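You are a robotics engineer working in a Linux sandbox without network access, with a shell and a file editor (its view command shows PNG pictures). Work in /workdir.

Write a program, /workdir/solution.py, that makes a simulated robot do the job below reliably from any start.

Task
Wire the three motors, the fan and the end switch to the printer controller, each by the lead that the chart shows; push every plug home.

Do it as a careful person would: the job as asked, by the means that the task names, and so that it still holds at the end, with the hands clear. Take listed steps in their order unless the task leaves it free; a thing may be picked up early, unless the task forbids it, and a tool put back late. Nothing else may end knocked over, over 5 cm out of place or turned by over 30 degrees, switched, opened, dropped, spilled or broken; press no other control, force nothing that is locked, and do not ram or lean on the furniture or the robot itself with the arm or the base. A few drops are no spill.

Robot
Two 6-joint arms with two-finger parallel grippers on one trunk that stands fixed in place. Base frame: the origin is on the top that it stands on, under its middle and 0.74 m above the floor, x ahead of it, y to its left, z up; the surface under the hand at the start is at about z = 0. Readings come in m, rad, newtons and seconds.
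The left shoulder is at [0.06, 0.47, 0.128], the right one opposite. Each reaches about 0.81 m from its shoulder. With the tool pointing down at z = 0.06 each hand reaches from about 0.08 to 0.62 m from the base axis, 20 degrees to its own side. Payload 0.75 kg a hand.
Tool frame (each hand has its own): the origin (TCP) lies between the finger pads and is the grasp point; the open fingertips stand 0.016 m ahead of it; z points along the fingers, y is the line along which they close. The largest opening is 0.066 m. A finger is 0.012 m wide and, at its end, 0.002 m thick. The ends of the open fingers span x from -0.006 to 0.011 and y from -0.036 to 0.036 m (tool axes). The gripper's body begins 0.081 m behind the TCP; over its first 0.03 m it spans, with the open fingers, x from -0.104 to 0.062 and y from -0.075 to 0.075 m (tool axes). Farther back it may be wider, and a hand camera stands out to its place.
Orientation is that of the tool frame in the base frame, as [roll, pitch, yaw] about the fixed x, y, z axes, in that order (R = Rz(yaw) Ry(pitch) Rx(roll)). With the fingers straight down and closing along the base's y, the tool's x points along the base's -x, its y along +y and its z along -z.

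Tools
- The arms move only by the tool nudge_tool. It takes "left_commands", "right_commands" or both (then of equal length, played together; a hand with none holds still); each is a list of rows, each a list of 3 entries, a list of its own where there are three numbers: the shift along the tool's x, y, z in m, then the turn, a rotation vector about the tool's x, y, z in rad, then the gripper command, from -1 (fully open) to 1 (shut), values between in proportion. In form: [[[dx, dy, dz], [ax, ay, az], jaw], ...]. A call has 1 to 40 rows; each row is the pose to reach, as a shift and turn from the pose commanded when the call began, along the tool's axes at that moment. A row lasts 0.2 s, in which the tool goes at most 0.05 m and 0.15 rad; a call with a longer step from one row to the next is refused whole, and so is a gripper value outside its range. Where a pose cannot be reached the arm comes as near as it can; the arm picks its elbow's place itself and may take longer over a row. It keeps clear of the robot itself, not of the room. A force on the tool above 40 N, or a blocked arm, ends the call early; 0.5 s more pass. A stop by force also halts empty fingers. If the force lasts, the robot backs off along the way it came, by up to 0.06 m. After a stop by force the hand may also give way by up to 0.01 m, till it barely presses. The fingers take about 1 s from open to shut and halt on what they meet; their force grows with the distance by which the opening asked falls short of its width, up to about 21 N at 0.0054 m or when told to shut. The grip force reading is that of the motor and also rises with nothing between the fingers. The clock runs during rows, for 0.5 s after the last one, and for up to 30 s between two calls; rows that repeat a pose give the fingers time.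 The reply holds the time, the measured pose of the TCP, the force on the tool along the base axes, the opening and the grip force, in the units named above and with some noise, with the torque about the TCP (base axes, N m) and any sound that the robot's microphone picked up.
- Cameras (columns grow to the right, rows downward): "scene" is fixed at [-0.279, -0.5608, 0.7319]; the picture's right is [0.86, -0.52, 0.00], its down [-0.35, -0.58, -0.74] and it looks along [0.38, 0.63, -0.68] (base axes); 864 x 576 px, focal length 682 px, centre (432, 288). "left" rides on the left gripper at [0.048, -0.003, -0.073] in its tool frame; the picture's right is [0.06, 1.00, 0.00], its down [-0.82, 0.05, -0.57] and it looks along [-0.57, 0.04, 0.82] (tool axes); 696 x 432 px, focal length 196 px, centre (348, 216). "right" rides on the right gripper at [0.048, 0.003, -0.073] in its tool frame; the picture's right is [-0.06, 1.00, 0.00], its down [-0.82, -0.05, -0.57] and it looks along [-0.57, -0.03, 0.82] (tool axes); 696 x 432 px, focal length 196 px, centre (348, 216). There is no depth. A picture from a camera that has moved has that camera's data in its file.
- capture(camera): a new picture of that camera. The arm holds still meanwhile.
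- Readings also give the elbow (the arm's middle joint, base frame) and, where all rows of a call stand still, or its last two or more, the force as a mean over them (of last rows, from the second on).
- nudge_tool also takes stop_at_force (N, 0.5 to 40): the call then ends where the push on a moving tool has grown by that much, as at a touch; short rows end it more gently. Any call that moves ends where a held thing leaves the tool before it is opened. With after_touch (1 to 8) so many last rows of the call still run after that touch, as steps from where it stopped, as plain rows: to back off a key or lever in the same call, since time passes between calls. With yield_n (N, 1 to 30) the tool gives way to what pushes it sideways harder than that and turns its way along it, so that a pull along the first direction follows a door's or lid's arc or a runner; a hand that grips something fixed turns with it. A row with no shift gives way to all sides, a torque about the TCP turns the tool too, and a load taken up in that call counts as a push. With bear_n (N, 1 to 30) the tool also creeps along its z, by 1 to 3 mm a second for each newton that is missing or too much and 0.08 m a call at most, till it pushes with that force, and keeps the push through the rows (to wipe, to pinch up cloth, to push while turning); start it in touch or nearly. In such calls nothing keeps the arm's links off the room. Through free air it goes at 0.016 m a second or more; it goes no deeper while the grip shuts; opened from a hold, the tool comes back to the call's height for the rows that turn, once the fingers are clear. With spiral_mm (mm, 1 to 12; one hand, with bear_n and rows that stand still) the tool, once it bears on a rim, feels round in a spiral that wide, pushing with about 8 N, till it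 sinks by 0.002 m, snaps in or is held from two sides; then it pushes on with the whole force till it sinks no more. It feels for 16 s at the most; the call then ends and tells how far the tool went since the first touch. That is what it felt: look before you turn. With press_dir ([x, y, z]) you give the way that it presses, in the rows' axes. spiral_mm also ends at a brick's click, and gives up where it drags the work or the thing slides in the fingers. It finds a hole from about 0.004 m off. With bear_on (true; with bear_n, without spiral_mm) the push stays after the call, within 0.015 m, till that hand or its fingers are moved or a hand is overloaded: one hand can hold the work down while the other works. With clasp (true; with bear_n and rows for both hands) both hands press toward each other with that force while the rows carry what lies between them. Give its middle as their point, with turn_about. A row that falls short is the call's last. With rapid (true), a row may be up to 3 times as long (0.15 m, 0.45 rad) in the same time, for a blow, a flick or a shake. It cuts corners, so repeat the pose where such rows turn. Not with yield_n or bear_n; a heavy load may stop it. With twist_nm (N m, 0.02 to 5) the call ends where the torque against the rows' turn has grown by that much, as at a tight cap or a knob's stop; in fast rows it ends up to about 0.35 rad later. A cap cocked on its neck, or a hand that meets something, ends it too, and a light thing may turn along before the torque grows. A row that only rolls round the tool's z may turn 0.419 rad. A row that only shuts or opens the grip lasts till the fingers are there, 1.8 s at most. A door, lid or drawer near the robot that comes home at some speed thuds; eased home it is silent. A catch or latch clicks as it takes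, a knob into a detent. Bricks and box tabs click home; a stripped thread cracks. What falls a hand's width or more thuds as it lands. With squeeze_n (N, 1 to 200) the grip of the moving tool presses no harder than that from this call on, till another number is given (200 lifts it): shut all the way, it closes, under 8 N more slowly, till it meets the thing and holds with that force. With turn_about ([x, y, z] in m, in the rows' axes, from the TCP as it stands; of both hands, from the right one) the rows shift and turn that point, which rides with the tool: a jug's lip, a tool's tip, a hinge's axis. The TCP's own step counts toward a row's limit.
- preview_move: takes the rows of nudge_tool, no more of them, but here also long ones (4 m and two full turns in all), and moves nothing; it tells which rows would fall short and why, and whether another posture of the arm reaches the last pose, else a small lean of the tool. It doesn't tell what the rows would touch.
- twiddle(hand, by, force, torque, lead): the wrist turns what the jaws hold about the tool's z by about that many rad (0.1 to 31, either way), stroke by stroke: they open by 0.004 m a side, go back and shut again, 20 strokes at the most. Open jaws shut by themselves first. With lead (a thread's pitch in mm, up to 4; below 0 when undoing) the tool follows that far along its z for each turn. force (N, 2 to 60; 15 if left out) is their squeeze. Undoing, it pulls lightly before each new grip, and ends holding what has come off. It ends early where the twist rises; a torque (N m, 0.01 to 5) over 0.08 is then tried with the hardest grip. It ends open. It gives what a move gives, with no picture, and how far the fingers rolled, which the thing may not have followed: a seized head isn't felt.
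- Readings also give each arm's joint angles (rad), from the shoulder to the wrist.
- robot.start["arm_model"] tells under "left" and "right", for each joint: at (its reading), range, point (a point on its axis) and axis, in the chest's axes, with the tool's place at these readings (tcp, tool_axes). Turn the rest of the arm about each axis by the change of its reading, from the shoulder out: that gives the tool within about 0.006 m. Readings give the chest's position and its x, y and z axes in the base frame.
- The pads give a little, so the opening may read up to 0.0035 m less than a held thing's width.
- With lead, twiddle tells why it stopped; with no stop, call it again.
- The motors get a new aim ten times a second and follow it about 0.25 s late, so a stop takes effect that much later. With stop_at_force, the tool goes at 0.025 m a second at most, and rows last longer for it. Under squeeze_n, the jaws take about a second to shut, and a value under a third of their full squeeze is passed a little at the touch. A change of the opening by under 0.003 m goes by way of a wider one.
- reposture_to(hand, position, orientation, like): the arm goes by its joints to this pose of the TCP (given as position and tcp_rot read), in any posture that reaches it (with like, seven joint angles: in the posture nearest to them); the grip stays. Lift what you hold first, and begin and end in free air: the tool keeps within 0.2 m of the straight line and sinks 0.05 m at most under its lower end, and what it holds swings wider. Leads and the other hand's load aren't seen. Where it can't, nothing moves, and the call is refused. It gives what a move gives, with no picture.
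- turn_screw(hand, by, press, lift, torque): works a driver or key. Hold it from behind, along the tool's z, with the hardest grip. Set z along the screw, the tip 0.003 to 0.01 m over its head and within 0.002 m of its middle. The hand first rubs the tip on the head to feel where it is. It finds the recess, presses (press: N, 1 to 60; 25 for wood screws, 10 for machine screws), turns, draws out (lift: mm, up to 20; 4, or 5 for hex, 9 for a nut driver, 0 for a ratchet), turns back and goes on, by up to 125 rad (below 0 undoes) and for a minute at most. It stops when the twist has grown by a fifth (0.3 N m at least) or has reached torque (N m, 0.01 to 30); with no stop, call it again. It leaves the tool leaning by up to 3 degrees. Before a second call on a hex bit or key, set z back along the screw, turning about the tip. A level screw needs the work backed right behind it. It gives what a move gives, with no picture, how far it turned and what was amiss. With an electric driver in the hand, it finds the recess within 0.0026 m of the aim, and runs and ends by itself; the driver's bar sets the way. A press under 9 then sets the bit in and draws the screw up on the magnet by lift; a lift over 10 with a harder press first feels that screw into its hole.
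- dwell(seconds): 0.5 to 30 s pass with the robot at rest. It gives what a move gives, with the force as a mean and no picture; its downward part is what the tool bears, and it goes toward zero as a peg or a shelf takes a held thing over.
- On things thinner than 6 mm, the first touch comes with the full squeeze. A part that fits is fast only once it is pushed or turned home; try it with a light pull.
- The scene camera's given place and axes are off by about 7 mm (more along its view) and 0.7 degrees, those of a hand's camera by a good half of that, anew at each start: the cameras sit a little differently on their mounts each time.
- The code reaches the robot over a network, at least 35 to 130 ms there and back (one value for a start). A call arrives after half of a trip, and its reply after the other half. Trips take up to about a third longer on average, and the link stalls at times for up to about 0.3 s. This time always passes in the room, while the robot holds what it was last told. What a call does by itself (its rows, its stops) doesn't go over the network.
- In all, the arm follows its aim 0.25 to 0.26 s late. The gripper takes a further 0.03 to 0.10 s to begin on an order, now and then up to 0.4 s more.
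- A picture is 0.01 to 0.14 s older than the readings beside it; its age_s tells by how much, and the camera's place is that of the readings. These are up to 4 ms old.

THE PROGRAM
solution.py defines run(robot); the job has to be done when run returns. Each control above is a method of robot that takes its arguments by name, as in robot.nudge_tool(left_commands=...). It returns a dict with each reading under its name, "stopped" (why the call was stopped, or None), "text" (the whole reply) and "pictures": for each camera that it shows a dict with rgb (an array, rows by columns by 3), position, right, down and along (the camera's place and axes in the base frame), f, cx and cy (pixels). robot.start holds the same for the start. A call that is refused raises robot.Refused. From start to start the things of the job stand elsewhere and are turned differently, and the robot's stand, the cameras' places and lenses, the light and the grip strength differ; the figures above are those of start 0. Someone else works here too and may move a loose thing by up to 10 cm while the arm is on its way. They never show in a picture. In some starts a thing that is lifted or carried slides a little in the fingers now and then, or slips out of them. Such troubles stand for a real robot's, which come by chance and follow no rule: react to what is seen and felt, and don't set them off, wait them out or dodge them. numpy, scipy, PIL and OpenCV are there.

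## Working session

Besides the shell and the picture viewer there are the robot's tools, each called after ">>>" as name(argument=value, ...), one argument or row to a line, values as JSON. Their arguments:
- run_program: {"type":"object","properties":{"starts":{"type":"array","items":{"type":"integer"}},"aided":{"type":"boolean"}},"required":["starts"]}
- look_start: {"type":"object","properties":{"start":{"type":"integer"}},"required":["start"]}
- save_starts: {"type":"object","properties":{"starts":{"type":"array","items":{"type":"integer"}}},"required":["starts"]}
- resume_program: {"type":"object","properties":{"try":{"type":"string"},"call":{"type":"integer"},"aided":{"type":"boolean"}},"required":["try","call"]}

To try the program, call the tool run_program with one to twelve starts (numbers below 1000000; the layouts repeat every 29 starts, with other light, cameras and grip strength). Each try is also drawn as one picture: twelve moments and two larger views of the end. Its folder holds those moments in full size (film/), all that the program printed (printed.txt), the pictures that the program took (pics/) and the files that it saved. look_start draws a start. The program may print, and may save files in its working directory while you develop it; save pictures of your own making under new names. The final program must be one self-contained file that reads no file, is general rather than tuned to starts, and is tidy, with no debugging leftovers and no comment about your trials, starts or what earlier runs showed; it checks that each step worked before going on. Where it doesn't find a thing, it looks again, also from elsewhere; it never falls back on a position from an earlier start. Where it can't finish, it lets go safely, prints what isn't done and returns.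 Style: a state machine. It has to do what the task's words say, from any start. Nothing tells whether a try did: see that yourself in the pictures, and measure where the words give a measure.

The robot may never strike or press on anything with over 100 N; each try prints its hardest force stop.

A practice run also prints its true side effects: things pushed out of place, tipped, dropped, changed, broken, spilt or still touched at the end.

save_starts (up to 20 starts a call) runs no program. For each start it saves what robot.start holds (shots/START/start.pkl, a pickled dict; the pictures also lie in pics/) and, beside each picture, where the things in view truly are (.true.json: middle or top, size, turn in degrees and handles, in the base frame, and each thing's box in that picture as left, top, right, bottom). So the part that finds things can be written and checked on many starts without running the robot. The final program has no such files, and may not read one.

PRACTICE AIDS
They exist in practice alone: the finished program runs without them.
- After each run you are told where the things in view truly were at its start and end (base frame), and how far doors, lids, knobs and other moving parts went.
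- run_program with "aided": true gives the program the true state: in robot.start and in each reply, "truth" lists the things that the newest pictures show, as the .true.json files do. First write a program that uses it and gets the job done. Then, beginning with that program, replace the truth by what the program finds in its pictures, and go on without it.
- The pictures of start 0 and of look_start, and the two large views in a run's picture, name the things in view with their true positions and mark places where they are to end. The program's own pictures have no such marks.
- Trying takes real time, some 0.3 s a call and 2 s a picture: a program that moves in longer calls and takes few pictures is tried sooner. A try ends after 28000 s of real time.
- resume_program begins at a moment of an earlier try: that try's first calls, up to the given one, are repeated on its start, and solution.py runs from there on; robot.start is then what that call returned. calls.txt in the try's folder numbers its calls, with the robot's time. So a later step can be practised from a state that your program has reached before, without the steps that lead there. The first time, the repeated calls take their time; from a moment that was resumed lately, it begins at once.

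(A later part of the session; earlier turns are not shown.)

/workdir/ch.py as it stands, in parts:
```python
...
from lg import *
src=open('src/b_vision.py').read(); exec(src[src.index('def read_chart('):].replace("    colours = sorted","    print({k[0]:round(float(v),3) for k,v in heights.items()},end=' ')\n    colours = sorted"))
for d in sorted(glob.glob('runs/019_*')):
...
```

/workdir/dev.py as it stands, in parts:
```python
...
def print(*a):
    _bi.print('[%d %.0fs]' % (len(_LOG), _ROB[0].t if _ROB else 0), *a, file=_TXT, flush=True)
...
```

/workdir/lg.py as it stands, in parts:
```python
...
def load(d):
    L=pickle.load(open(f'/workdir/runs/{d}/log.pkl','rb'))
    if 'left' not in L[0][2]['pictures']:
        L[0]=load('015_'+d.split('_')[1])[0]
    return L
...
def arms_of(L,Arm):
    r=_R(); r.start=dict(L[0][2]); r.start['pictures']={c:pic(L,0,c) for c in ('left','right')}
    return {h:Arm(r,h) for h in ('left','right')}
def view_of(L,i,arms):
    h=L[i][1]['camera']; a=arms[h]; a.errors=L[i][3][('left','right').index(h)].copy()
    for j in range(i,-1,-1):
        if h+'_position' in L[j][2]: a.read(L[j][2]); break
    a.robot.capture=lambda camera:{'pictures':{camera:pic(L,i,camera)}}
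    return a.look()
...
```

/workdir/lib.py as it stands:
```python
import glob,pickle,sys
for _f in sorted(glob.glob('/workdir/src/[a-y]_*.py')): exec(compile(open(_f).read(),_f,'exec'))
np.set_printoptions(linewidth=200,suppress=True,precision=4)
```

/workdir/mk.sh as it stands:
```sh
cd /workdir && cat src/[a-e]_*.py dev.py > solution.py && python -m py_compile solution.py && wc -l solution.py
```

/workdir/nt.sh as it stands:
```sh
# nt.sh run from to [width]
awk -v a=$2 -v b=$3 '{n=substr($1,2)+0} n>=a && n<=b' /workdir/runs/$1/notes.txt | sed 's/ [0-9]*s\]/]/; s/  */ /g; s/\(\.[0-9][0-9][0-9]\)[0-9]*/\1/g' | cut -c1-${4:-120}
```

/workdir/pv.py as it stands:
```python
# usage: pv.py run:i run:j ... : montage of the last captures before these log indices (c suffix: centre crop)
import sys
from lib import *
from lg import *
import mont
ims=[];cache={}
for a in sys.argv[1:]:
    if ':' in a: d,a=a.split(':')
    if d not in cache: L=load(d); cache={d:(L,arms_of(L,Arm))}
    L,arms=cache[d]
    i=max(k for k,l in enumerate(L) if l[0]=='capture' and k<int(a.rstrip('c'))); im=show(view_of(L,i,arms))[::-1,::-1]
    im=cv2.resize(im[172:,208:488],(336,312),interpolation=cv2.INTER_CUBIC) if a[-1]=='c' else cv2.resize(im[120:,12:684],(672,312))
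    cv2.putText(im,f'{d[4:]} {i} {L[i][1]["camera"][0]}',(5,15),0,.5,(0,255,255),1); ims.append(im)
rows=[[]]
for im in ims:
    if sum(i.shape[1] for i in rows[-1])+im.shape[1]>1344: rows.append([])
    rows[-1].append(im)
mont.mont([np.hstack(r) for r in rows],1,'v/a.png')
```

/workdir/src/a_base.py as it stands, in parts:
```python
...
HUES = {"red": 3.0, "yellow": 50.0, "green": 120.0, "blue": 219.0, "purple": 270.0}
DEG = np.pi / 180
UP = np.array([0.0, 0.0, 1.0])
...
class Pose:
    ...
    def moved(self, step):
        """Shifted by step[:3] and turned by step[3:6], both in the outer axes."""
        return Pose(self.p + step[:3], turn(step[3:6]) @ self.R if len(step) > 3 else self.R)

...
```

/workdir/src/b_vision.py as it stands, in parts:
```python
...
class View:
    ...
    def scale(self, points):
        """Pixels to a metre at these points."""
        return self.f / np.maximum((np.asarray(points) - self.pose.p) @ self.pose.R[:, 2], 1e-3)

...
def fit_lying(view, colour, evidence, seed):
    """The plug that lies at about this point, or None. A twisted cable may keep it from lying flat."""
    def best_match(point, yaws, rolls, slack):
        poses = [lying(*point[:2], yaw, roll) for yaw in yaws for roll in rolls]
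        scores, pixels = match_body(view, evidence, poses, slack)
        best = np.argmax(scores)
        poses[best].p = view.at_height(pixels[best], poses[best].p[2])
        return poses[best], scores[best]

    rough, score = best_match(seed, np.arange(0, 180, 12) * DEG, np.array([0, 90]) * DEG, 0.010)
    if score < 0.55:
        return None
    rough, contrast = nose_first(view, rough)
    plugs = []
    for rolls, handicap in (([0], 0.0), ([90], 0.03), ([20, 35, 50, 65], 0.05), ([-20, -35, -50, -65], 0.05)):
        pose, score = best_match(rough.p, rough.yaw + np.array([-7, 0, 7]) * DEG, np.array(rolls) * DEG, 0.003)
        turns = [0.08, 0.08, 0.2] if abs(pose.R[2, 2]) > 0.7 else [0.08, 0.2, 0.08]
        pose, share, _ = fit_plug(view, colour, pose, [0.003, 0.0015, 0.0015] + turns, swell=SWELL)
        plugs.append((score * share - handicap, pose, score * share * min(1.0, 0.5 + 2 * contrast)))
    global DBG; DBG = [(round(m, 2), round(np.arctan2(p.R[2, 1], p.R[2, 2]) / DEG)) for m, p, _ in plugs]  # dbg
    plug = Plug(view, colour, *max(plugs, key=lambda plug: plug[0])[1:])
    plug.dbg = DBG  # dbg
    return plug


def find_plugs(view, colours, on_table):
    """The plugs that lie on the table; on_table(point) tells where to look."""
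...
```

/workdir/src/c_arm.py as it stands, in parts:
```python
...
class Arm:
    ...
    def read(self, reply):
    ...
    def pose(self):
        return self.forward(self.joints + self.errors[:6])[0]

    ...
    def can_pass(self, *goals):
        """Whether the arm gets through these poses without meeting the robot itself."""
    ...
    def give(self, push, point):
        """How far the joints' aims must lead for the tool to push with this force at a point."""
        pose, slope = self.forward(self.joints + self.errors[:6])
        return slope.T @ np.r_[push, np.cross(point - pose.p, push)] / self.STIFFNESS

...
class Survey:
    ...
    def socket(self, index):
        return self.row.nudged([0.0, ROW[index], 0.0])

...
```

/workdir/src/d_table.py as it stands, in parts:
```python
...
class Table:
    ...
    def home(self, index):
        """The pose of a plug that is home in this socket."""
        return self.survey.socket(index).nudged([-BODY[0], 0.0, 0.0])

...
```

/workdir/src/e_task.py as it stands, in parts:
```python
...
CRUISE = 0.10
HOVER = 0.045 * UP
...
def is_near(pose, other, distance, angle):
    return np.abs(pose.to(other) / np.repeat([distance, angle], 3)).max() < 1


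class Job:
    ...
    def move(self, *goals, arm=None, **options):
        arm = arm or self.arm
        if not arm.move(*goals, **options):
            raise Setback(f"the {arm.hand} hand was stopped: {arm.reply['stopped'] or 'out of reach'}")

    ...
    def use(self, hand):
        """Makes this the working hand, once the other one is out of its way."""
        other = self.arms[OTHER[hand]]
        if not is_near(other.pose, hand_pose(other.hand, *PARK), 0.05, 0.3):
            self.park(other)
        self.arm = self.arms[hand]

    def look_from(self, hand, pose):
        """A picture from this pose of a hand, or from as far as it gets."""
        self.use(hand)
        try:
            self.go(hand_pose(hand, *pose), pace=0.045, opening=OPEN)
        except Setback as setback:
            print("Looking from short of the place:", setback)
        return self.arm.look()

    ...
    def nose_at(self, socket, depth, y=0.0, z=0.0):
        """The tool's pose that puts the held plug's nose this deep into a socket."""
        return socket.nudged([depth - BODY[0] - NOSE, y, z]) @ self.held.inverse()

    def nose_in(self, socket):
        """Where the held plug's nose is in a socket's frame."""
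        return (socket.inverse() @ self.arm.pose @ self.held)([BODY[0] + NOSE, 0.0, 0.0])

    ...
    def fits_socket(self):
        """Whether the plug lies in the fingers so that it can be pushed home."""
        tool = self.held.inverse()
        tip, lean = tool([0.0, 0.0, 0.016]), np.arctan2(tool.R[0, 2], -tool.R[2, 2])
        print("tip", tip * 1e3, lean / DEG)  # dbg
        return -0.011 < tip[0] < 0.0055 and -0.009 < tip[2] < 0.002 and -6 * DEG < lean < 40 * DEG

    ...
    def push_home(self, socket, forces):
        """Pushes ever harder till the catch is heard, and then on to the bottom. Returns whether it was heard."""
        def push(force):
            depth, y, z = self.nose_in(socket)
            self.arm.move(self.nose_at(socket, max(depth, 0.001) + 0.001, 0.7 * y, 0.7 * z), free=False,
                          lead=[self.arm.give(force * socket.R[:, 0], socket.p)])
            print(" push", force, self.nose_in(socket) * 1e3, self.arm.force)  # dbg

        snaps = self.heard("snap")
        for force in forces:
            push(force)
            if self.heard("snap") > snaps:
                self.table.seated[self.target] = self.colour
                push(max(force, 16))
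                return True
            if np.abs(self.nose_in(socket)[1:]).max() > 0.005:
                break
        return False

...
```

```bash
cd /workdir && python - <<'E'
p='src/e_task.py'; s=open(p).read()
def rep(a,b):
    global s
    assert s.count(a)==1,(s.count(a),a)
    s=s.replace(a,b)
rep('''            arm = self.arms[hand]
            way = arm.way(pose.moved(HOVER), 0.0 if is_near(arm.pose, pose.moved(HOVER), 0.04, 0.5) else CRUISE)
            if arm.can_pass(*way, pose.moved(-0.004 * UP)):
                self.use(hand)
''','''            self.use(hand)
            above = pose.moved(HOVER)
            way = self.arm.way(above, 0.0 if is_near(self.arm.pose, above, 0.04, 0.5) else CRUISE)
            if self.arm.can_pass(*way, pose.moved(-0.004 * UP)):
''')
open(p,'w').write(s)
p='src/b_vision.py'; s=open(p).read()
rep('''    """The plug that lies at about this point, or None. A twisted cable may keep it from lying flat."""''','''    """The plug that lies at about this point, or None.

    A twisted cable may keep it from lying flat, which only a close view can tell."""''')
rep('''    plugs = []
    for rolls, handicap in (([0], 0.0), ([90], 0.03), ([20, 35, 50, 65], 0.05), ([-20, -35, -50, -65], 0.05)):
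''','''    plugs, lies = [], [([0], 0.0), ([90], 0.03), ([20, 35, 50, 65], 0.05), ([-20, -35, -50, -65], 0.05)]
    for rolls, handicap in lies if view.scale(rough.p) > 1150 else lies[:1]:
''')
open(p,'w').write(s)
E
sh nt.sh 021_start47 533 612 110 | grep -v "as was asked\|tip \[" | head -70;  python pv.py 021_start47:529c 536c 548c 562c 580c 600c 618c 630c
```

```text
[533] width 0.014 [1.3 1.5 5.5]
[534] held [ 0.735 -0.918 11.419] [-16.938 -0.927 172.553] 0.892 -0.266
[536] == carry ['yellow'] 6 right
[539] carried [-0.2 -0.1 2.8] 0.014
[540] == insert ['yellow'] 6 right
[543] held [ 2.466 -1.16 11.754] [ -0.476 -23.642 0.206] 0.999 -0.266
[543] socket [-0.193 0.073 0.185] 0.944
[546] aim [-1.845 -0.603 -0.07 ]
[547] touch [ 0.287 0.074 -0.911] [-4.6 -5.7 -0.9]
[548] push 4 [ 1.932 0.167 -0.883] [-2.1 4.9 -6.8]
[549] push 7 [ 2.643 0.081 -0.881] [-4.3 7.9 -5.5]
[550] push 10 [ 4.01 -0.584 -0.704] [-11.3 -1.7 -3.6]
[551] push 13 [ 5.258 -0.793 -0.85 ] [-17.5 -5.1 -1.2]
[552] push 16 [ 5.344 -0.852 -0.753] [-21. -7.9 -2. ]
[553] push 19 [ 5.47 -0.93 -0.73] [-16.8 4.2 -10.4]
[554] push 22 [ 5.822 -0.891 -0.692] [-15.3 11.2 -5.3]
[555] << nudge_tool ['stopped in row 1 (right hand): the arm was blocked (hand on something outside); the comm
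[555] push 25 [ 6.121 -0.41 -0.901] [ 1.1 2.8 -0.7]
[556] held [ 2.481 -1.159 11.999] [0.145 0.151 0.892] 0.999 -0.268
[560] held [ 2.404 -1.211 12.149] [-0.297 0.082 -0.681] 0.999 -0.267
[560] socket [ 0.316 -0.391 -0.215] 0.871
[563] aim [-1.569 -0.743 0.155]
[564] touch [ 0.366 1.375 -0.493] [-5.5 -6.2 -0.6]
[565] push 4 [ 1.595 0.591 -1.981] [-2.1 6.2 -7.9]
[566] push 7 [ 2.333 0.112 -1.956] [-1.2 9.9 -4.4]
[567] push 10 [ 2.903 -0.27 -1.679] [-11.6 -1.2 -10.6]
[568] push 13 [ 5.143 -0.442 -1.718] [-17.9 -5.9 -5.9]
[569] push 16 [ 5.404 -0.513 -1.68 ] [-12.5 7.6 -10.2]
[570] push 19 [ 5.591 -0.483 -1.7 ] [-20.3 -0.3 -9.3]
[571] << nudge_tool ['stopped in row 5 (right hand): the arm was blocked (hand on something outside); the comm
[571] push 22 [ 5.643 -0.184 -1.736] [ 1.9 3.1 -1.5]
[572] << nudge_tool ['stopped in row 4 (right hand): the arm was blocked (hand on something outside); the comm
[572] push 25 [ 6.058 -0.06 -1.55 ] [ 0.9 1.9 -0.4]
[573] held [ 2.587 -1.143 12.3 ] [0.442 0.31 0.946] 0.999 -0.266
[577] held [ 2.491 -1.206 12.325] [ 0.103 0.393 -1.142] 0.999 -0.266
[577] socket [-0.195 -0.005 -0.056] 0.999
[580] aim [-1.29 0.417 -1.162]
[583] aim [-2.453 0.518 0.082]
[584] touch [0.549 1.077 0.681] [-4.7 -6.5 2.1]
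[585] push 4 [1.642 1.035 0.78 ] [-6.2 -2. 2.1]
[586] push 7 [2.515 0.489 0.756] [-12.4 -6.2 0.5]
[587] push 10 [ 4.469 -0.233 0.93 ] [-14.5 -6.7 0.5]
[588] push 13 [ 6.019 -0.581 0.855] [-14.5 -2.3 6.2]
[589] push 16 [ 6.157 -0.646 0.908] [-21.9 -8.1 -0.1]
[590] push 19 [ 6.319 -0.596 0.855] [-24.1 -6. 2.4]
[591] << nudge_tool ['stopped in row 5 (right hand): the arm was blocked (hand on something outside); the comm
[591] push 22 [ 6.42 -0.196 0.854] [1.6 1.6 0.1]
[592] << nudge_tool ['stopped in row 4 (right hand): the arm was blocked (hand on something outside); the comm
[592] push 25 [ 6.35 -0.263 1.006] [ 1.7 3.8 -0.4]
[593] held [ 2.565 -1.122 11.977] [0.023 6.53 0.503] 0.999 -0.265
[597] held [ 2.537 -1.156 11.722] [-0.145 -0.36 -0.456] 0.999 -0.263
[597] socket [-0.286 -0.167 0.048] 0.999
[600] aim [-2.711 1.201 -0.25 ]
[603] aim [-2.614 -0.447 -0.237]
[604] touch [ 0.785 0.006 -0.14 ] [-3.3 -6.7 0. ]
[605] push 4 [ 0.991 0.602 -0.839] [-7.9 -6.7 0.4]
[606] push 7 [ 1.134 0.679 -1.103] [-9.8 -1.3 -0.2]
[607] push 10 [ 1.097 0.369 -0.629] [-12.3 -5.1 -1.4]
[608] push 13 [ 1.535 -0.972 -3.102] [-10.5 8.1 -6. ]
[609] push 16 [ 4.165 -0.949 -3.699] [-12.1 5.4 -10.3]
[610] << nudge_tool ['heard: snap']
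[610] push 19 [ 8.234 -0.895 -3.304] [-18.8 0.9 -2.5]
[611] push 19 [ 8.371 -0.83 -3.256] [-21.5 -3.2 -2.7]
[611] == release ['yellow'] 6 right
```

View /workdir/v/a.png

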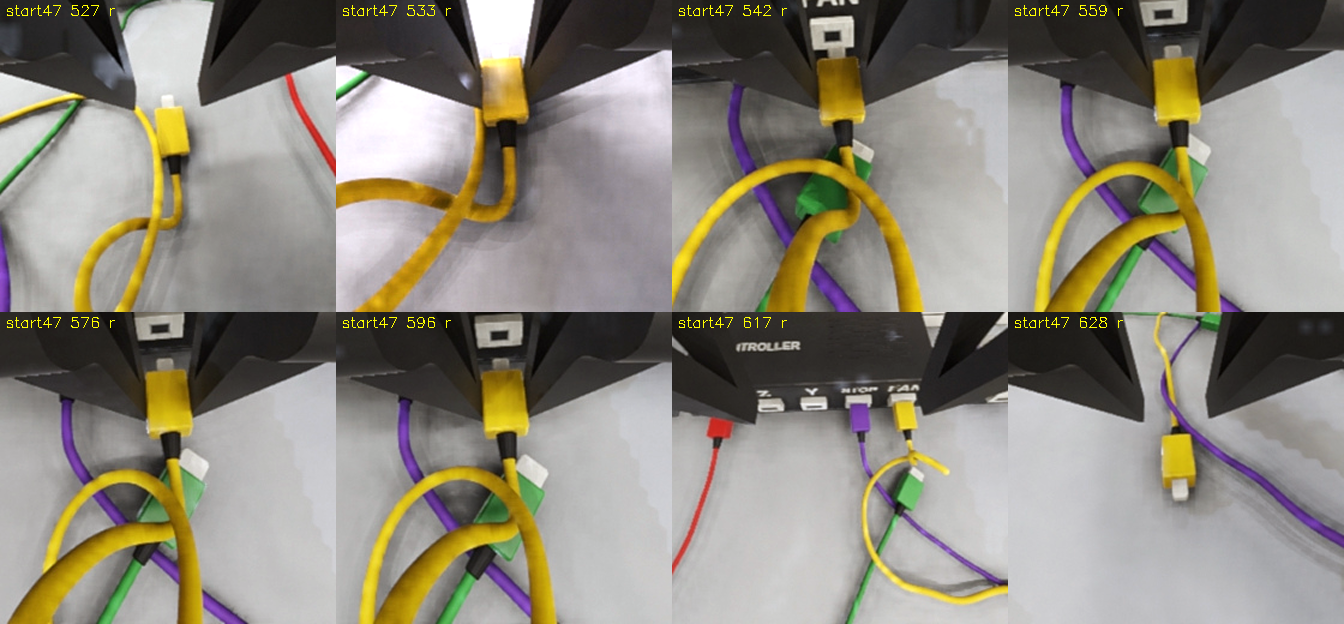

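```bash
cd /workdir && cat > ln.py <<'E'
import glob,re,sys,numpy as np
rows=[]
for d in sorted(sum([glob.glob(f'runs/{b}_*') for b in sys.argv[1:]],[])):
    cur=None;st=None
    for l in open(d+'/notes.txt'):
        m=re.match(r"\[(\d+) \d+s\] == (\w+) \S+ (\w+)",l)
        if m: st,sock=m[2],m[3]; cur=None
        m=re.match(r'\[(\d+) \d+s\] tip \[([^\]]*)\] (\S+)',l)
        if m and st=='insert': cur=[d[5:],m[1],sock,np.array(m[2].split(),float),float(m[3]),False,0,None]; rows.append(cur)
        if cur:
            if 'snap' in l: cur[5]=True
            m=re.search(r'push (\d+) \[([^\]]*)\]',l)
            if m: cur[6]=int(m[1]); cur[7]=float(m[2].split()[0])
rows=[r for r in rows if r[6]]
print(len(rows),np.percentile([r[4] for r in rows],[1,5,50,95,99]))
for r in sorted(rows,key=lambda r:-(r[3][0]-35*np.radians(r[4])))[:16]: print(*r,'idx %.1f'%(r[3][0]-35*np.radians(r[4])))
E
python ln.py 012 013 015 018 019 021
```

```text
393 [ 0.74229375 11.32355182 21.65736264 25.78362599 28.94831793]
021_start47 560 6 [ 2.263  1.209 -3.936] -2.563330455451685 False 25 6.058 idx 3.8
021_start47 543 6 [ 2.321  1.167 -4.325] -2.420175089206984 False 25 6.121 idx 3.8
021_start47 577 6 [ 2.375  1.194 -3.755] -2.245999927907712 False 25 6.35 idx 3.7
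019_start16 1222 6 [ 3.943 -0.227 -3.081] 0.7935915311586522 True 16 6.207 idx 3.5
012_start8 164 8 [ 2.271  0.493 -4.395] 1.5648269709517015 True 22 8.865 idx 1.3
018_start19 694 1 [ 1.213  1.249 -5.134] 0.15236926803265716 True 16 8.255 idx 1.1
021_start47 597 6 [ 2.819  1.148 -4.101] 3.538010080376721 True 19 8.371 idx 0.7
019_start16 785 6 [ 4.282  0.131 -7.283] 6.302460674541492 False 25 2.563 idx 0.4
012_start7 518 0 [ 2.313 -0.43  -6.404] 3.4525577587782967 True 19 8.337 idx 0.2
015_start19 340 4 [ 1.754 -0.274 -0.706] 6.063531853628082 True 16 8.481 idx -2.0
018_start0 358 0 [ 2.259  1.098 -4.524] 8.686955411030691 True 16 7.662 idx -3.0
019_start16 1078 0 [ 3.886 -0.712 -0.914] 11.594433292811976 True 19 8.953 idx -3.2
015_start2 186 9 [ 4.29  -0.188 -3.924] 12.39128996464663 True 22 9.076 idx -3.3
018_start5 332 9 [-0.051 -0.124  1.322] 5.416827707845934 True 16 8.214 idx -3.4
018_start5 401 6 [ 1.881 -0.191  0.622] 8.705946828665986 True 16 7.95 idx -3.4
015_start4 278 6 [ 3.468  0.9   -0.421] 11.501858702684663 True 16 7.863 idx -3.6
```

```bash
cd /workdir && python - <<'E'
p='src/e_task.py'; s=open(p).read()
def rep(a,b):
    global s
    assert s.count(a)==1,(s.count(a),a)
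    s=s.replace(a,b)
rep('''        """Whether the plug lies in the fingers so that it can be pushed home."""''','''        """Whether the plug lies in the fingers so that they can push it home without meeting the device."""''')
rep("        return -0.011 < tip[0] < 0.0055 and -0.009 < tip[2] < 0.002 and -6 * DEG < lean < 40 * DEG","        return (-0.011 < tip[0] < min(0.0055, 0.002 + 0.035 * lean) and -0.009 < tip[2] < 0.002\n                and -6 * DEG < lean < 42 * DEG)")
rep('''            self.arm.move(self.nose_at(socket, max(depth, 0.001) + 0.001, 0.7 * y, 0.7 * z), free=False,
                          lead=[self.arm.give(force * socket.R[:, 0], socket.p)])
            print(" push", force, self.nose_in(socket) * 1e3, self.arm.force)  # dbg
''','''            done = self.arm.move(self.nose_at(socket, max(depth, 0.001) + 0.001, 0.7 * y, 0.7 * z), free=False,
                                 lead=[self.arm.give(force * socket.R[:, 0], socket.p)])
            print(" push", force, self.nose_in(socket) * 1e3, self.arm.force)  # dbg
            return done and np.abs(self.nose_in(socket)[1:]).max() < 0.005
''')
rep('''            push(force)
            if self.heard''','''            on_course = push(force)
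            if self.heard''')
rep('''            if np.abs(self.nose_in(socket)[1:]).max() > 0.005:
                break
''','''            if not on_course:
                break
''')
open(p,'w').write(s)
E
sh mk.sh; sed -n '/def hover/,/def can_close_at/p;/def push_home/,/def release/p' src/e_task.py; python - <<'E'
from lib import *
from lg import *
L=load('021_start47'); arms=arms_of(L,Arm)
for i in (45,82,85):
    i=max(k for k in range(i+1) if L[k][0]=='capture')
    print([(p.colour,p.pose.p.round(3),round(p.score,2),p.on_edge) for p in find_plugs(view_of(L,i,arms),HUES,lambda g:(g[...,0]<0.286)&(g[...,0]>-0.08))])
E
```

```text
1743 solution.py
    def hover(self, ways):
        """Takes a hand to above the first of these grasps that it can get to. Returns that grasp's pose or None."""
        for hand, pose, *_ in itertools.islice(ways, 40):
            self.use(hand)
            above = pose.moved(HOVER)
            way = self.arm.way(above, 0.0 if is_near(self.arm.pose, above, 0.04, 0.5) else CRUISE)
            if self.arm.can_pass(*way, pose.moved(-0.004 * UP)):
                self.move(*way, pace=0.04, opening=0.025)
                return pose
        return None

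    def can_close_at(self, pose):
    def push_home(self, socket, forces):
        """Pushes ever harder till the catch is heard, and then on to the bottom. Returns whether it was heard."""
        def push(force):
            depth, y, z = self.nose_in(socket)
            done = self.arm.move(self.nose_at(socket, max(depth, 0.001) + 0.001, 0.7 * y, 0.7 * z), free=False,
                                 lead=[self.arm.give(force * socket.R[:, 0], socket.p)])
            print(" push", force, self.nose_in(socket) * 1e3, self.arm.force)  # dbg
            return done and np.abs(self.nose_in(socket)[1:]).max() < 0.005

        snaps = self.heard("snap")
        for force in forces:
            on_course = push(force)
            if self.heard("snap") > snaps:
                self.table.seated[self.target] = self.colour
                push(max(force, 16))
                return True
            if not on_course:
                break
        return False

    def release(self):
[('red', array([ 0.162, -0.08 ,  0.006]), np.float64(0.83), np.False_), ('red', array([0.142, 0.004, 0.006]), np.float64(0.83), np.False_), ('green', array([0.193, 0.21 , 0.006]), np.float64(0.83), np.False_), ('green', array([0.22 , 0.135, 0.006]), np.float64(0.83), np.False_), ('blue', array([0.253, 0.358, 0.006]), np.float64(0.82), np.False_), ('blue', array([0.223, 0.284, 0.006]), np.float64(0.81), np.False_), ('purple', array([ 0.253, -0.008,  0.006]), np.float64(0.79), np.False_), ('purple', array([0.239, 0.071, 0.006]), np.float64(0.78), np.False_)]
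[('red', array([0.143, 0.005, 0.006]), np.float64(0.83), np.False_), ('red', array([ 0.163, -0.079,  0.006]), np.float64(0.79), np.False_), ('yellow', array([ 0.098, -0.294,  0.007]), np.float64(0.77), np.False_), ('yellow', array([ 0.132, -0.222,  0.007]), np.float64(0.82), np.False_), ('green', array([0.194, 0.21 , 0.006]), np.float64(0.81), np.False_), ('green', array([0.194, 0.019, 0.005]), np.float64(0.77), np.False_), ('purple', array([0.239, 0.071, 0.006]), np.float64(0.79), np.False_), ('purple', array([ 0.254, -0.007,  0.006]), np.float64(0.51), np.False_)]
[('red', array([ 0.163, -0.079,  0.006]), np.float64(0.79), np.False_), ('red', array([0.143, 0.005, 0.006]), np.float64(0.87), np.False_), ('green', array([0.194, 0.019, 0.006]), np.float64(0.71), np.False_), ('purple', array([ 0.254, -0.008,  0.005]), np.float64(0.73), np.False_)]
```

>>> run_program(
  starts=[33,36,37,38,41,45,46,29,30,32,35,48],
  aided=true,
)

```text
start 33: the program ran to its end; ended at 637 s after 541 calls; force stops 0; side effects: none; picture: runs/022_start33/film.png
truly, at the start (base frame, m): red lead middle [0.067, -0.181, 0.003]; red plug middle [0.159, -0.097, 0.006], turned -67.0 degrees; red plug middle [0.191, -0.171, 0.006], turned -67.0 degrees; blue lead middle [0.194, 0.487, 0.003]; blue plug middle [0.312, 0.45, 0.006], turned -126.0 degrees; blue plug middle [0.266, 0.386, 0.006], turned -126.0 degrees; green lead middle [0.052, 0.134, 0.004]; green plug middle [0.147, 0.222, 0.006], turned -58.0 degrees; green plug middle [0.163, 0.156, 0.006], turned -55.0 degrees; yellow lead middle [0.104, -0.285, 0.003]; yellow plug middle [0.227, -0.267, 0.006], turned -100.0 degrees; yellow plug middle [0.213, -0.346, 0.006], turned -100.0 degrees; purple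 lead middle [0.092, 0.055, 0.003]; purple plug middle [0.207, 0.096, 0.006], turned -86.0 degrees; purple plug middle [0.211, 0.02, 0.006], turned -90.0 degrees; wiring chart middle [0.512, -0.016, 0.133], turned -90.0 degrees
truly, at the end (base frame, m): red lead middle [0.186, 0.187, 0.019]; red plug middle [0.277, 0.32, 0.03], turned -90.0 degrees; red plug middle [0.276, 0.13, 0.03], turned -90.0 degrees; blue lead middle [0.165, 0.137, 0.014]; blue plug middle [0.276, 0.225, 0.03], turned -90.0 degrees; blue plug middle [0.276, 0.05, 0.03], turned -90.0 degrees; green lead middle [0.17, -0.011, 0.014]; green plug middle [0.276, 0.09, 0.03], turned -90.0 degrees; green plug middle [0.277, -0.125, 0.03], turned -90.0 degrees; yellow lead middle [0.167, -0.124, 0.012]; yellow plug middle [0.276, -0.03, 0.03], turned -89.0 degrees; yellow plug middle [0.276, -0.215, 0.03], turned -90.0 degrees; purple lead middle [0.19, -0.143, 0.017]; purple plug middle [0.276, 0.01, 0.029], turned -90.0 degrees; purple plug middle [0.276, -0.3, 0.03], turned -91.0 degrees
[542 637s] All five leads are plugged in.

start 36: the program ran to its end; ended at 568 s after 508 calls; force stops 0; side effects: none; picture: runs/022_start36/film.png
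truly, at the start (base frame, m): red lead middle [-0.021, -0.029, 0.002]; red plug middle [0.099, 0.004, 0.006], turned -94.0 degrees; red plug middle [0.094, -0.076, 0.006], turned -94.0 degrees; blue lead middle [0.071, 0.382, 0.003]; blue plug middle [0.19, 0.349, 0.006], turned -124.0 degrees; blue plug middle [0.145, 0.283, 0.006], turned -124.0 degrees; green lead middle [0.084, 0.154, 0.003]; green plug middle [0.205, 0.19, 0.006], turned -93.0 degrees; green plug middle [0.198, 0.115, 0.007], turned -87.0 degrees; yellow lead middle [0.003, -0.226, 0.003]; yellow plug middle [0.123, -0.257, 0.006], turned -123.0 degrees; yellow plug middle [0.079, -0.323, 0.006], turned -123.0 degrees; purple lead middle [0.093, 0.099, 0.004]; purple plug middle [0.212, 0.068, 0.006], turned -123.0 degrees; purple plug middle [0.169, 0.001, 0.006], turned -123.0 degrees; wiring chart middle [0.525, 0.004, 0.133], turned -89.0 degrees
truly, at the end (base frame, m): red lead middle [0.173, 0.153, 0.019]; red plug middle [0.276, 0.08, 0.03], turned 92.0 degrees; red plug middle [0.276, 0.27, 0.03], turned -90.0 degrees; blue lead middle [0.165, 0.084, 0.016]; blue plug middle [0.276, 0.175, 0.03], turned -90.0 degrees; blue plug middle [0.276, 0.0, 0.03], turned -90.0 degrees; green lead middle [0.184, -0.036, 0.017]; green plug middle [0.276, 0.04, 0.03], turned -90.0 degrees; green plug middle [0.277, -0.175, 0.03], turned -90.0 degrees; yellow lead middle [0.166, -0.173, 0.011]; yellow plug middle [0.276, -0.08, 0.029], turned -90.0 degrees; yellow plug middle [0.276, -0.265, 0.03], turned -90.0 degrees; purple lead middle [0.191, -0.195, 0.016]; purple plug middle [0.277, -0.04, 0.03], turned -90.0 degrees; purple plug middle [0.277, -0.35, 0.03], turned -91.0 degrees
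[509 568s] All five leads are plugged in.

start 37: the program ran to its end; ended at 690 s after 577 calls; force stops 0; side effects: none; picture: runs/022_start37/film.png
truly, at the start (base frame, m): red lead middle [0.107, -0.119, 0.004]; red plug middle [0.231, -0.118, 0.006], turned -109.0 degrees; red plug middle [0.205, -0.194, 0.006], turned -109.0 degrees; blue lead middle [-0.051, 0.24, 0.0]; blue plug middle [0.055, 0.303, 0.006], turned -78.0 degrees; blue plug middle [0.072, 0.225, 0.006], turned -79.0 degrees; green lead middle [0.072, 0.207, 0.003]; green plug middle [0.195, 0.192, 0.006], turned -116.0 degrees; green plug middle [0.16, 0.12, 0.006], turned -116.0 degrees; yellow lead middle [0.093, -0.361, 0.003]; yellow plug middle [0.211, -0.4, 0.006], turned -89.0 degrees; purple lead middle [0.115, -0.043, 0.003]; purple plug middle [0.185, 0.059, 0.006], turned -53.0 degrees; purple plug middle [0.233, -0.005, 0.006], turned -54.0 degrees; wiring chart middle [0.527, -0.075, 0.133], turned -90.0 degrees
truly, at the end (base frame, m): red lead middle [0.194, 0.131, 0.027]; red plug middle [0.275, 0.268, 0.031], turned -81.0 degrees; red plug middle [0.276, 0.08, 0.03], turned -90.0 degrees; blue lead middle [0.165, 0.085, 0.014]; blue plug middle [0.276, 0.175, 0.03], turned -90.0 degrees; blue plug middle [0.277, 0.0, 0.03], turned -90.0 degrees; green lead middle [0.171, -0.056, 0.013]; green plug middle [0.276, 0.04, 0.029], turned -90.0 degrees; green plug middle [0.277, -0.175, 0.03], turned -90.0 degrees; yellow lead middle [0.166, -0.173, 0.011]; yellow plug middle [0.276, -0.08, 0.03], turned -90.0 degrees; yellow plug middle [0.277, -0.265, 0.03], turned -91.0 degrees; purple lead middle [0.19, -0.194, 0.017]; purple plug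 middle [0.276, -0.04, 0.029], turned -89.0 degrees; purple plug middle [0.277, -0.35, 0.03], turned -90.0 degrees; wiring chart middle [0.527, -0.075, 0.133], turned -90.0 degrees
[578 690s] All five leads are plugged in.

start 38: the program ran to its end; ended at 583 s after 525 calls; force stops 0; side effects: none; picture: runs/022_start38/film.png
truly, at the start (base frame, m): red lead middle [0.022, -0.015, 0.003]; red plug middle [0.143, 0.013, 0.006], turned -97.0 degrees; red plug middle [0.133, -0.076, 0.006], turned -100.0 degrees; blue lead middle [0.125, 0.273, 0.003]; blue plug middle [0.238, 0.324, 0.006], turned -85.0 degrees; blue plug middle [0.246, 0.244, 0.006], turned -85.0 degrees; green lead middle [0.101, 0.1, 0.003]; green plug middle [0.191, 0.185, 0.006], turned -65.0 degrees; green plug middle [0.224, 0.112, 0.006], turned -65.0 degrees; yellow lead middle [0.01, -0.313, 0.003]; yellow plug middle [0.121, -0.257, 0.006], turned -82.0 degrees; yellow plug middle [0.132, -0.336, 0.006], turned -82.0 degrees; purple lead middle [0.136, -0.083, 0.003]; purple plug middle [0.249, -0.03, 0.006], turned -84.0 degrees; purple plug middle [0.257, -0.11, 0.006], turned -85.0 degrees; wiring chart middle [0.52, -0.025, 0.133], turned -87.0 degrees
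truly, at the end (base frame, m): red lead middle [0.186, 0.136, 0.016]; red plug middle [0.276, 0.27, 0.03], turned -88.0 degrees; red plug middle [0.276, 0.08, 0.03], turned -90.0 degrees; blue lead middle [0.167, 0.1, 0.014]; blue plug middle [0.276, 0.175, 0.03], turned -90.0 degrees; blue plug middle [0.276, 0.0, 0.03], turned -90.0 degrees; green lead middle [0.171, -0.06, 0.013]; green plug middle [0.276, 0.04, 0.03], turned -90.0 degrees; green plug middle [0.277, -0.175, 0.03], turned -90.0 degrees; yellow lead middle [0.166, -0.172, 0.013]; yellow plug middle [0.276, -0.08, 0.03], turned -89.0 degrees; yellow plug middle [0.276, -0.265, 0.029], turned -90.0 degrees; purple lead middle [0.188, -0.198, 0.014]; purple plug middle [0.276, -0.042, 0.03], turned -83.0 degrees; purple plug middle [0.276, -0.349, 0.03], turned -93.0 degrees
[526 583s] All five leads are plugged in.

start 41: the program ran to its end; ended at 610 s after 508 calls; force stops 0; side effects: none; picture: runs/022_start41/film.png
truly, at the start (base frame, m): red lead middle [0.096, -0.14, 0.003]; red plug middle [0.211, -0.095, 0.006], turned -88.0 degrees; red plug middle [0.215, -0.175, 0.006], turned -88.0 degrees; blue lead middle [-0.035, 0.192, 0.002]; blue plug middle [0.073, 0.252, 0.006], turned -80.0 degrees; blue plug middle [0.087, 0.173, 0.006], turned -80.0 degrees; green lead middle [-0.003, 0.066, 0.003]; green plug middle [0.119, 0.085, 0.006], turned -100.0 degrees; green plug middle [0.105, 0.006, 0.006], turned -100.0 degrees; yellow lead middle [0.121, -0.292, 0.003]; yellow plug middle [0.243, -0.268, 0.006], turned -98.0 degrees; yellow plug middle [0.232, -0.347, 0.006], turned -98.0 degrees; purple lead middle [0.099, 0.017, 0.003]; purple plug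 middle [0.221, 0.041, 0.006], turned -98.0 degrees; purple plug middle [0.21, -0.038, 0.006], turned -98.0 degrees; wiring chart middle [0.498, -0.018, 0.133], turned -88.0 degrees
truly, at the end (base frame, m): red lead middle [0.167, 0.176, 0.012]; red plug middle [0.276, 0.27, 0.029], turned -90.0 degrees; red plug middle [0.276, 0.08, 0.029], turned -90.0 degrees; blue lead middle [0.165, 0.086, 0.014]; blue plug middle [0.276, 0.175, 0.029], turned -90.0 degrees; blue plug middle [0.277, 0.0, 0.03], turned -90.0 degrees; green lead middle [0.17, -0.069, 0.014]; green plug middle [0.276, 0.04, 0.03], turned -90.0 degrees; green plug middle [0.277, -0.175, 0.03], turned -90.0 degrees; yellow lead middle [0.167, -0.179, 0.012]; yellow plug middle [0.276, -0.08, 0.03], turned -89.0 degrees; yellow plug middle [0.277, -0.265, 0.03], turned -90.0 degrees; purple lead middle [0.19, -0.192, 0.017]; purple plug middle [0.276, -0.04, 0.03], turned -90.0 degrees; purple plug middle [0.277, -0.349, 0.03], turned -91.0 degrees; wiring chart middle [0.498, -0.018, 0.133], turned -88.0 degrees
[509 610s] All five leads are plugged in.

start 45: the program ran to its end; ended at 630 s after 551 calls; force stops 0; side effects: none; picture: runs/022_start45/film.png
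truly, at the start (base frame, m): red lead middle [0.035, -0.17, 0.003]; red plug middle [0.131, -0.092, 0.006], turned -70.0 degrees; red plug middle [0.159, -0.166, 0.007], turned -70.0 degrees; blue lead middle [0.109, 0.352, 0.003]; blue plug middle [0.232, 0.366, 0.006], turned -103.0 degrees; blue plug middle [0.214, 0.288, 0.006], turned -103.0 degrees; green lead middle [0.134, 0.181, 0.003]; green plug middle [0.245, 0.237, 0.006], turned -82.0 degrees; green plug middle [0.256, 0.158, 0.006], turned -82.0 degrees; yellow lead middle [0.059, -0.203, 0.004]; yellow plug middle [0.179, -0.249, 0.006], turned -129.0 degrees; purple lead middle [0.069, -0.07, 0.003]; purple plug middle [0.155, 0.01, 0.006], turned -58.0 degrees; purple plug middle [0.197, -0.058, 0.006], turned -58.0 degrees; wiring chart middle [0.513, 0.001, 0.133], turned -87.0 degrees
truly, at the end (base frame, m): red lead middle [0.219, 0.114, 0.015]; red plug middle [0.276, 0.27, 0.03], turned -89.0 degrees; red plug middle [0.276, 0.08, 0.03], turned -89.0 degrees; blue lead middle [0.165, 0.087, 0.015]; blue plug middle [0.276, 0.175, 0.03], turned -90.0 degrees; blue plug middle [0.277, 0.0, 0.03], turned -90.0 degrees; green lead middle [0.17, -0.068, 0.012]; green plug middle [0.277, 0.04, 0.03], turned -90.0 degrees; green plug middle [0.277, -0.175, 0.03], turned -90.0 degrees; yellow lead middle [0.23, -0.109, 0.016]; yellow plug middle [0.276, -0.265, 0.03], turned -92.0 degrees; yellow plug middle [0.276, -0.08, 0.03], turned -90.0 degrees; purple lead middle [0.193, -0.189, 0.013]; purple plug middle [0.276, -0.04, 0.03], turned -88.0 degrees; purple plug middle [0.277, -0.35, 0.03], turned -91.0 degrees
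[552 630s] All five leads are plugged in.

start 46: the program ran to its end; ended at 793 s after 693 calls; force stops 0; side effects: none; picture: runs/022_start46/film.png
truly, at the start (base frame, m): red lead middle [0.118, -0.217, 0.003]; red plug middle [0.213, -0.168, 0.006], turned -64.0 degrees; red plug middle [0.249, -0.239, 0.006], turned -64.0 degrees; blue lead middle [0.108, 0.33, 0.003]; blue plug middle [0.209, 0.401, 0.006], turned -74.0 degrees; blue plug middle [0.231, 0.324, 0.006], turned -74.0 degrees; green lead middle [0.112, 0.079, 0.003]; green plug middle [0.178, 0.183, 0.006], turned -52.0 degrees; green plug middle [0.229, 0.121, 0.006], turned -52.0 degrees; yellow lead middle [0.047, -0.29, 0.003]; yellow plug middle [0.169, -0.267, 0.006], turned -98.0 degrees; purple lead middle [0.104, 0.013, 0.004]; purple plug middle [0.216, 0.065, 0.006], turned -80.0 degrees; purple plug middle [0.224, -0.01, 0.006], turned -84.0 degrees; wiring chart middle [0.503, 0.118, 0.133], turned -90.0 degrees
truly, at the end (base frame, m): red lead middle [0.171, 0.169, 0.015]; red plug middle [0.276, 0.27, 0.03], turned -89.0 degrees; red plug middle [0.276, 0.08, 0.03], turned -91.0 degrees; blue lead middle [0.165, 0.087, 0.014]; blue plug middle [0.276, 0.175, 0.03], turned -90.0 degrees; blue plug middle [0.276, 0.0, 0.03], turned -90.0 degrees; green lead middle [0.199, -0.046, 0.021]; green plug middle [0.276, 0.04, 0.029], turned 90.0 degrees; green plug middle [0.276, -0.175, 0.03], turned -90.0 degrees; yellow lead middle [0.167, -0.173, 0.011]; yellow plug middle [0.276, -0.08, 0.03], turned -90.0 degrees; yellow plug middle [0.276, -0.265, 0.03], turned -91.0 degrees; purple lead middle [0.189, -0.194, 0.016]; purple plug middle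 [0.276, -0.04, 0.029], turned -88.0 degrees; purple plug middle [0.276, -0.35, 0.03], turned -91.0 degrees; wiring chart middle [0.503, 0.118, 0.133], turned -90.0 degrees
[694 793s] All five leads are plugged in.

start 29: the program ran to its end; ended at 1268 s after 1052 calls; force stops 0; side effects: none; picture: runs/022_start29/film.png
truly, at the start (base frame, m): red lead middle [0.066, -0.079, 0.003]; red plug middle [0.176, -0.022, 0.006], turned -81.0 degrees; red plug middle [0.188, -0.101, 0.006], turned -81.0 degrees; blue lead middle [0.076, 0.287, 0.003]; blue plug middle [0.177, 0.358, 0.006], turned -73.0 degrees; blue plug middle [0.201, 0.281, 0.006], turned -74.0 degrees; green lead middle [0.081, 0.214, 0.003]; green plug middle [0.195, 0.218, 0.006], turned -110.0 degrees; green plug middle [0.194, 0.152, 0.006], turned -104.0 degrees; yellow lead middle [0.011, -0.24, 0.003]; yellow plug middle [0.135, -0.242, 0.006], turned -110.0 degrees; yellow plug middle [0.107, -0.317, 0.006], turned -110.0 degrees; purple lead middle [0.116, -0.01, 0.003]; purple plug middle [0.208, 0.069, 0.006], turned -69.0 degrees; purple plug middle [0.236, -0.006, 0.006], turned -69.0 degrees; wiring chart middle [0.508, -0.033, 0.133], turned -96.0 degrees
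truly, at the end (base frame, m): red lead middle [0.21, 0.113, 0.023]; red plug middle [0.274, 0.266, 0.03], turned 105.0 degrees; red plug middle [0.276, 0.08, 0.03], turned -90.0 degrees; blue lead middle [0.166, 0.083, 0.018]; blue plug middle [0.276, 0.175, 0.03], turned -90.0 degrees; blue plug middle [0.276, 0.001, 0.03], turned -92.0 degrees; green lead middle [0.175, -0.05, 0.017]; green plug middle [0.276, 0.04, 0.03], turned -90.0 degrees; green plug middle [0.276, -0.175, 0.03], turned -91.0 degrees; yellow lead middle [0.166, -0.173, 0.014]; yellow plug middle [0.277, -0.08, 0.03], turned -90.0 degrees; yellow plug middle [0.277, -0.265, 0.03], turned -90.0 degrees; purple lead middle [0.25, -0.173, 0.018]; purple plug middle [0.276, -0.039, 0.03], turned -94.0 degrees; purple plug middle [0.275, -0.345, 0.03], turned 74.0 degrees; wiring chart middle [0.508, -0.033, 0.133], turned -96.0 degrees
[1053 1268s] All five leads are plugged in.

start 30: the program ran to its end; ended at 603 s after 521 calls; force stops 0; side effects: none; picture: runs/022_start30/film.png
truly, at the start (base frame, m): red lead middle [0.051, -0.06, 0.003]; red plug middle [0.173, -0.082, 0.006], turned -119.0 degrees; red plug middle [0.135, -0.152, 0.006], turned -119.0 degrees; blue lead middle [0.127, 0.376, 0.003]; blue plug middle [0.249, 0.357, 0.006], turned -118.0 degrees; blue plug middle [0.212, 0.286, 0.006], turned -118.0 degrees; green lead middle [0.059, 0.198, 0.004]; green plug middle [0.154, 0.277, 0.006], turned -70.0 degrees; green plug middle [0.18, 0.211, 0.006], turned -64.0 degrees; yellow lead middle [0.064, -0.238, 0.003]; yellow plug middle [0.182, -0.203, 0.006], turned -92.0 degrees; yellow plug middle [0.179, -0.283, 0.006], turned -92.0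 degrees; purple lead middle [0.082, 0.14, 0.003]; purple plug middle [0.204, 0.119, 0.006], turned -114.0 degrees; purple plug middle [0.166, 0.049, 0.006], turned -118.0 degrees; wiring chart middle [0.512, 0.097, 0.133], turned -92.0 degrees
truly, at the end (base frame, m): red lead middle [0.186, 0.181, 0.013]; red plug middle [0.274, 0.317, 0.028], turned -82.0 degrees; red plug middle [0.277, 0.13, 0.03], turned -90.0 degrees; blue lead middle [0.165, 0.137, 0.014]; blue plug middle [0.276, 0.225, 0.03], turned -90.0 degrees; blue plug middle [0.277, 0.05, 0.03], turned -90.0 degrees; green lead middle [0.17, -0.012, 0.013]; green plug middle [0.276, 0.09, 0.03], turned -90.0 degrees; green plug middle [0.276, -0.125, 0.03], turned -90.0 degrees; yellow lead middle [0.166, -0.123, 0.012]; yellow plug middle [0.276, -0.03, 0.03], turned -90.0 degrees; yellow plug middle [0.276, -0.215, 0.03], turned -90.0 degrees; purple lead middle [0.19, -0.145, 0.017]; purple plug middle [0.276, 0.01, 0.03], turned -90.0 degrees; purple plug middle [0.276, -0.3, 0.03], turned -91.0 degrees; wiring chart middle [0.512, 0.097, 0.133], turned -92.0 degrees
[522 602s] All five leads are plugged in.

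start 32: the program ran to its end; ended at 658 s after 551 calls; force stops 0; side effects: none; picture: runs/022_start32/film.png
truly, at the start (base frame, m): red lead middle [0.129, -0.132, 0.005]; red plug middle [0.246, -0.098, 0.006], turned -93.0 degrees; red plug middle [0.242, -0.178, 0.006], turned -93.0 degrees; blue lead middle [0.008, 0.318, 0.003]; blue plug middle [0.129, 0.292, 0.006], turned -121.0 degrees; blue plug middle [0.088, 0.224, 0.006], turned -121.0 degrees; green lead middle [0.079, 0.139, 0.003]; green plug middle [0.191, 0.193, 0.006], turned -83.0 degrees; green plug middle [0.2, 0.113, 0.006], turned -83.0 degrees; yellow lead middle [-0.023, -0.157, 0.002]; yellow plug middle [0.101, -0.163, 0.006], turned -111.0 degrees; yellow plug middle [0.071, -0.237, 0.006], turned -111.0 degrees; purple lead middle [0.124, -0.039, 0.003]; purple plug middle [0.22, 0.04, 0.006], turned -69.0 degrees; purple plug middle [0.248, -0.035, 0.006], turned -69.0 degrees; wiring chart middle [0.501, -0.097, 0.133], turned -94.0 degrees
truly, at the end (base frame, m): red lead middle [0.187, 0.137, 0.016]; red plug middle [0.276, 0.27, 0.03], turned -90.0 degrees; red plug middle [0.276, 0.08, 0.03], turned -90.0 degrees; blue lead middle [0.165, 0.087, 0.014]; blue plug middle [0.276, 0.175, 0.03], turned -90.0 degrees; blue plug middle [0.276, 0.0, 0.03], turned -90.0 degrees; green lead middle [0.17, -0.061, 0.014]; green plug middle [0.276, 0.04, 0.03], turned -90.0 degrees; green plug middle [0.276, -0.175, 0.03], turned -90.0 degrees; yellow lead middle [0.166, -0.172, 0.014]; yellow plug middle [0.276, -0.08, 0.03], turned -90.0 degrees; yellow plug middle [0.276, -0.265, 0.03], turned -90.0 degrees; purple lead middle [0.191, -0.194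, 0.013]; purple plug middle [0.276, -0.04, 0.03], turned -90.0 degrees; purple plug middle [0.276, -0.35, 0.03], turned -91.0 degrees; wiring chart middle [0.501, -0.097, 0.133], turned -94.0 degrees
[552 658s] All five leads are plugged in.

start 35: the program ran to its end; ended at 651 s after 553 calls; force stops 0; side effects: none; picture: runs/022_start35/film.png
truly, at the start (base frame, m): red lead middle [0.047, -0.208, 0.003]; red plug middle [0.139, -0.124, 0.006], turned -69.0 degrees; red plug middle [0.17, -0.198, 0.006], turned -68.0 degrees; blue lead middle [0.062, 0.266, 0.003]; blue plug middle [0.18, 0.304, 0.006], turned -53.0 degrees; green lead middle [0.065, 0.1, 0.003]; green plug middle [0.158, 0.181, 0.006], turned -67.0 degrees; green plug middle [0.189, 0.107, 0.006], turned -69.0 degrees; yellow lead middle [-0.024, -0.235, 0.002]; yellow plug middle [0.09, -0.182, 0.006], turned -81.0 degrees; yellow plug middle [0.096, -0.265, 0.006], turned -84.0 degrees; purple lead middle [0.076, -0.003, 0.004]; purple plug middle [0.2, 0.003, 0.006], turned -105.0 degrees; purple plug middle [0.178, -0.073, 0.006], turned -104.0 degrees; wiring chart middle [0.517, -0.089, 0.133], turned -87.0 degrees
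truly, at the end (base frame, m): red lead middle [0.167, 0.17, 0.013]; red plug middle [0.276, 0.27, 0.03], turned -90.0 degrees; red plug middle [0.276, 0.08, 0.03], turned -90.0 degrees; blue lead middle [0.165, 0.086, 0.015]; blue plug middle [0.277, 0.175, 0.03], turned -90.0 degrees; blue plug middle [0.277, 0.0, 0.03], turned -90.0 degrees; green lead middle [0.17, -0.072, 0.014]; green plug middle [0.277, 0.04, 0.03], turned -90.0 degrees; green plug middle [0.276, -0.175, 0.029], turned -90.0 degrees; yellow lead middle [0.166, -0.171, 0.012]; yellow plug middle [0.276, -0.08, 0.03], turned -90.0 degrees; yellow plug middle [0.276, -0.265, 0.03], turned -90.0 degrees; purple lead middle [0.191, -0.192, 0.017]; purple plug middle [0.276, -0.04, 0.03], turned -90.0 degrees; purple plug middle [0.276, -0.35, 0.03], turned -91.0 degrees; wiring chart middle [0.517, -0.089, 0.133], turned -87.0 degrees
[554 651s] All five leads are plugged in.

start 48: the program ran to its end; ended at 614 s after 540 calls; force stops 0; side effects: none; picture: runs/022_start48/film.png
truly, at the start (base frame, m): red lead middle [0.128, -0.182, 0.004]; red plug middle [0.246, -0.161, 0.006], turned -98.0 degrees; red plug middle [0.234, -0.241, 0.006], turned -98.0 degrees; blue lead middle [-0.049, 0.248, 0.001]; blue plug middle [0.074, 0.244, 0.006], turned -110.0 degrees; blue plug middle [0.046, 0.168, 0.007], turned -111.0 degrees; green lead middle [0.023, 0.165, 0.003]; green plug middle [0.145, 0.202, 0.006], turned -89.0 degrees; green plug middle [0.134, 0.143, 0.006], turned -79.0 degrees; yellow lead middle [0.051, -0.209, 0.003]; yellow plug middle [0.159, -0.148, 0.006], turned -79.0 degrees; yellow plug middle [0.173, -0.227, 0.006], turned -79.0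 degrees; purple lead middle [0.095, 0.055, 0.003]; purple plug middle [0.219, 0.029, 0.006], turned -114.0 degrees; purple plug middle [0.174, -0.036, 0.006], turned -121.0 degrees; wiring chart middle [0.516, 0.012, 0.133], turned -94.0 degrees
truly, at the end (base frame, m): red lead middle [0.185, 0.141, 0.013]; red plug middle [0.276, 0.27, 0.03], turned -90.0 degrees; red plug middle [0.276, 0.08, 0.03], turned -90.0 degrees; blue lead middle [0.165, 0.086, 0.014]; blue plug middle [0.276, 0.175, 0.03], turned -90.0 degrees; blue plug middle [0.276, 0.0, 0.03], turned -90.0 degrees; green lead middle [0.172, -0.055, 0.014]; green plug middle [0.276, 0.04, 0.03], turned -90.0 degrees; green plug middle [0.277, -0.175, 0.03], turned -90.0 degrees; yellow lead middle [0.188, -0.174, 0.013]; yellow plug middle [0.276, -0.265, 0.03], turned -91.0 degrees; yellow plug middle [0.276, -0.08, 0.03], turned -89.0 degrees; purple lead middle [0.19, -0.194, 0.016]; purple plug middle [0.276, -0.04, 0.03], turned -90.0 degrees; purple plug middle [0.276, -0.35, 0.03], turned -91.0 degrees
[541 614s] All five leads are plugged in.
```

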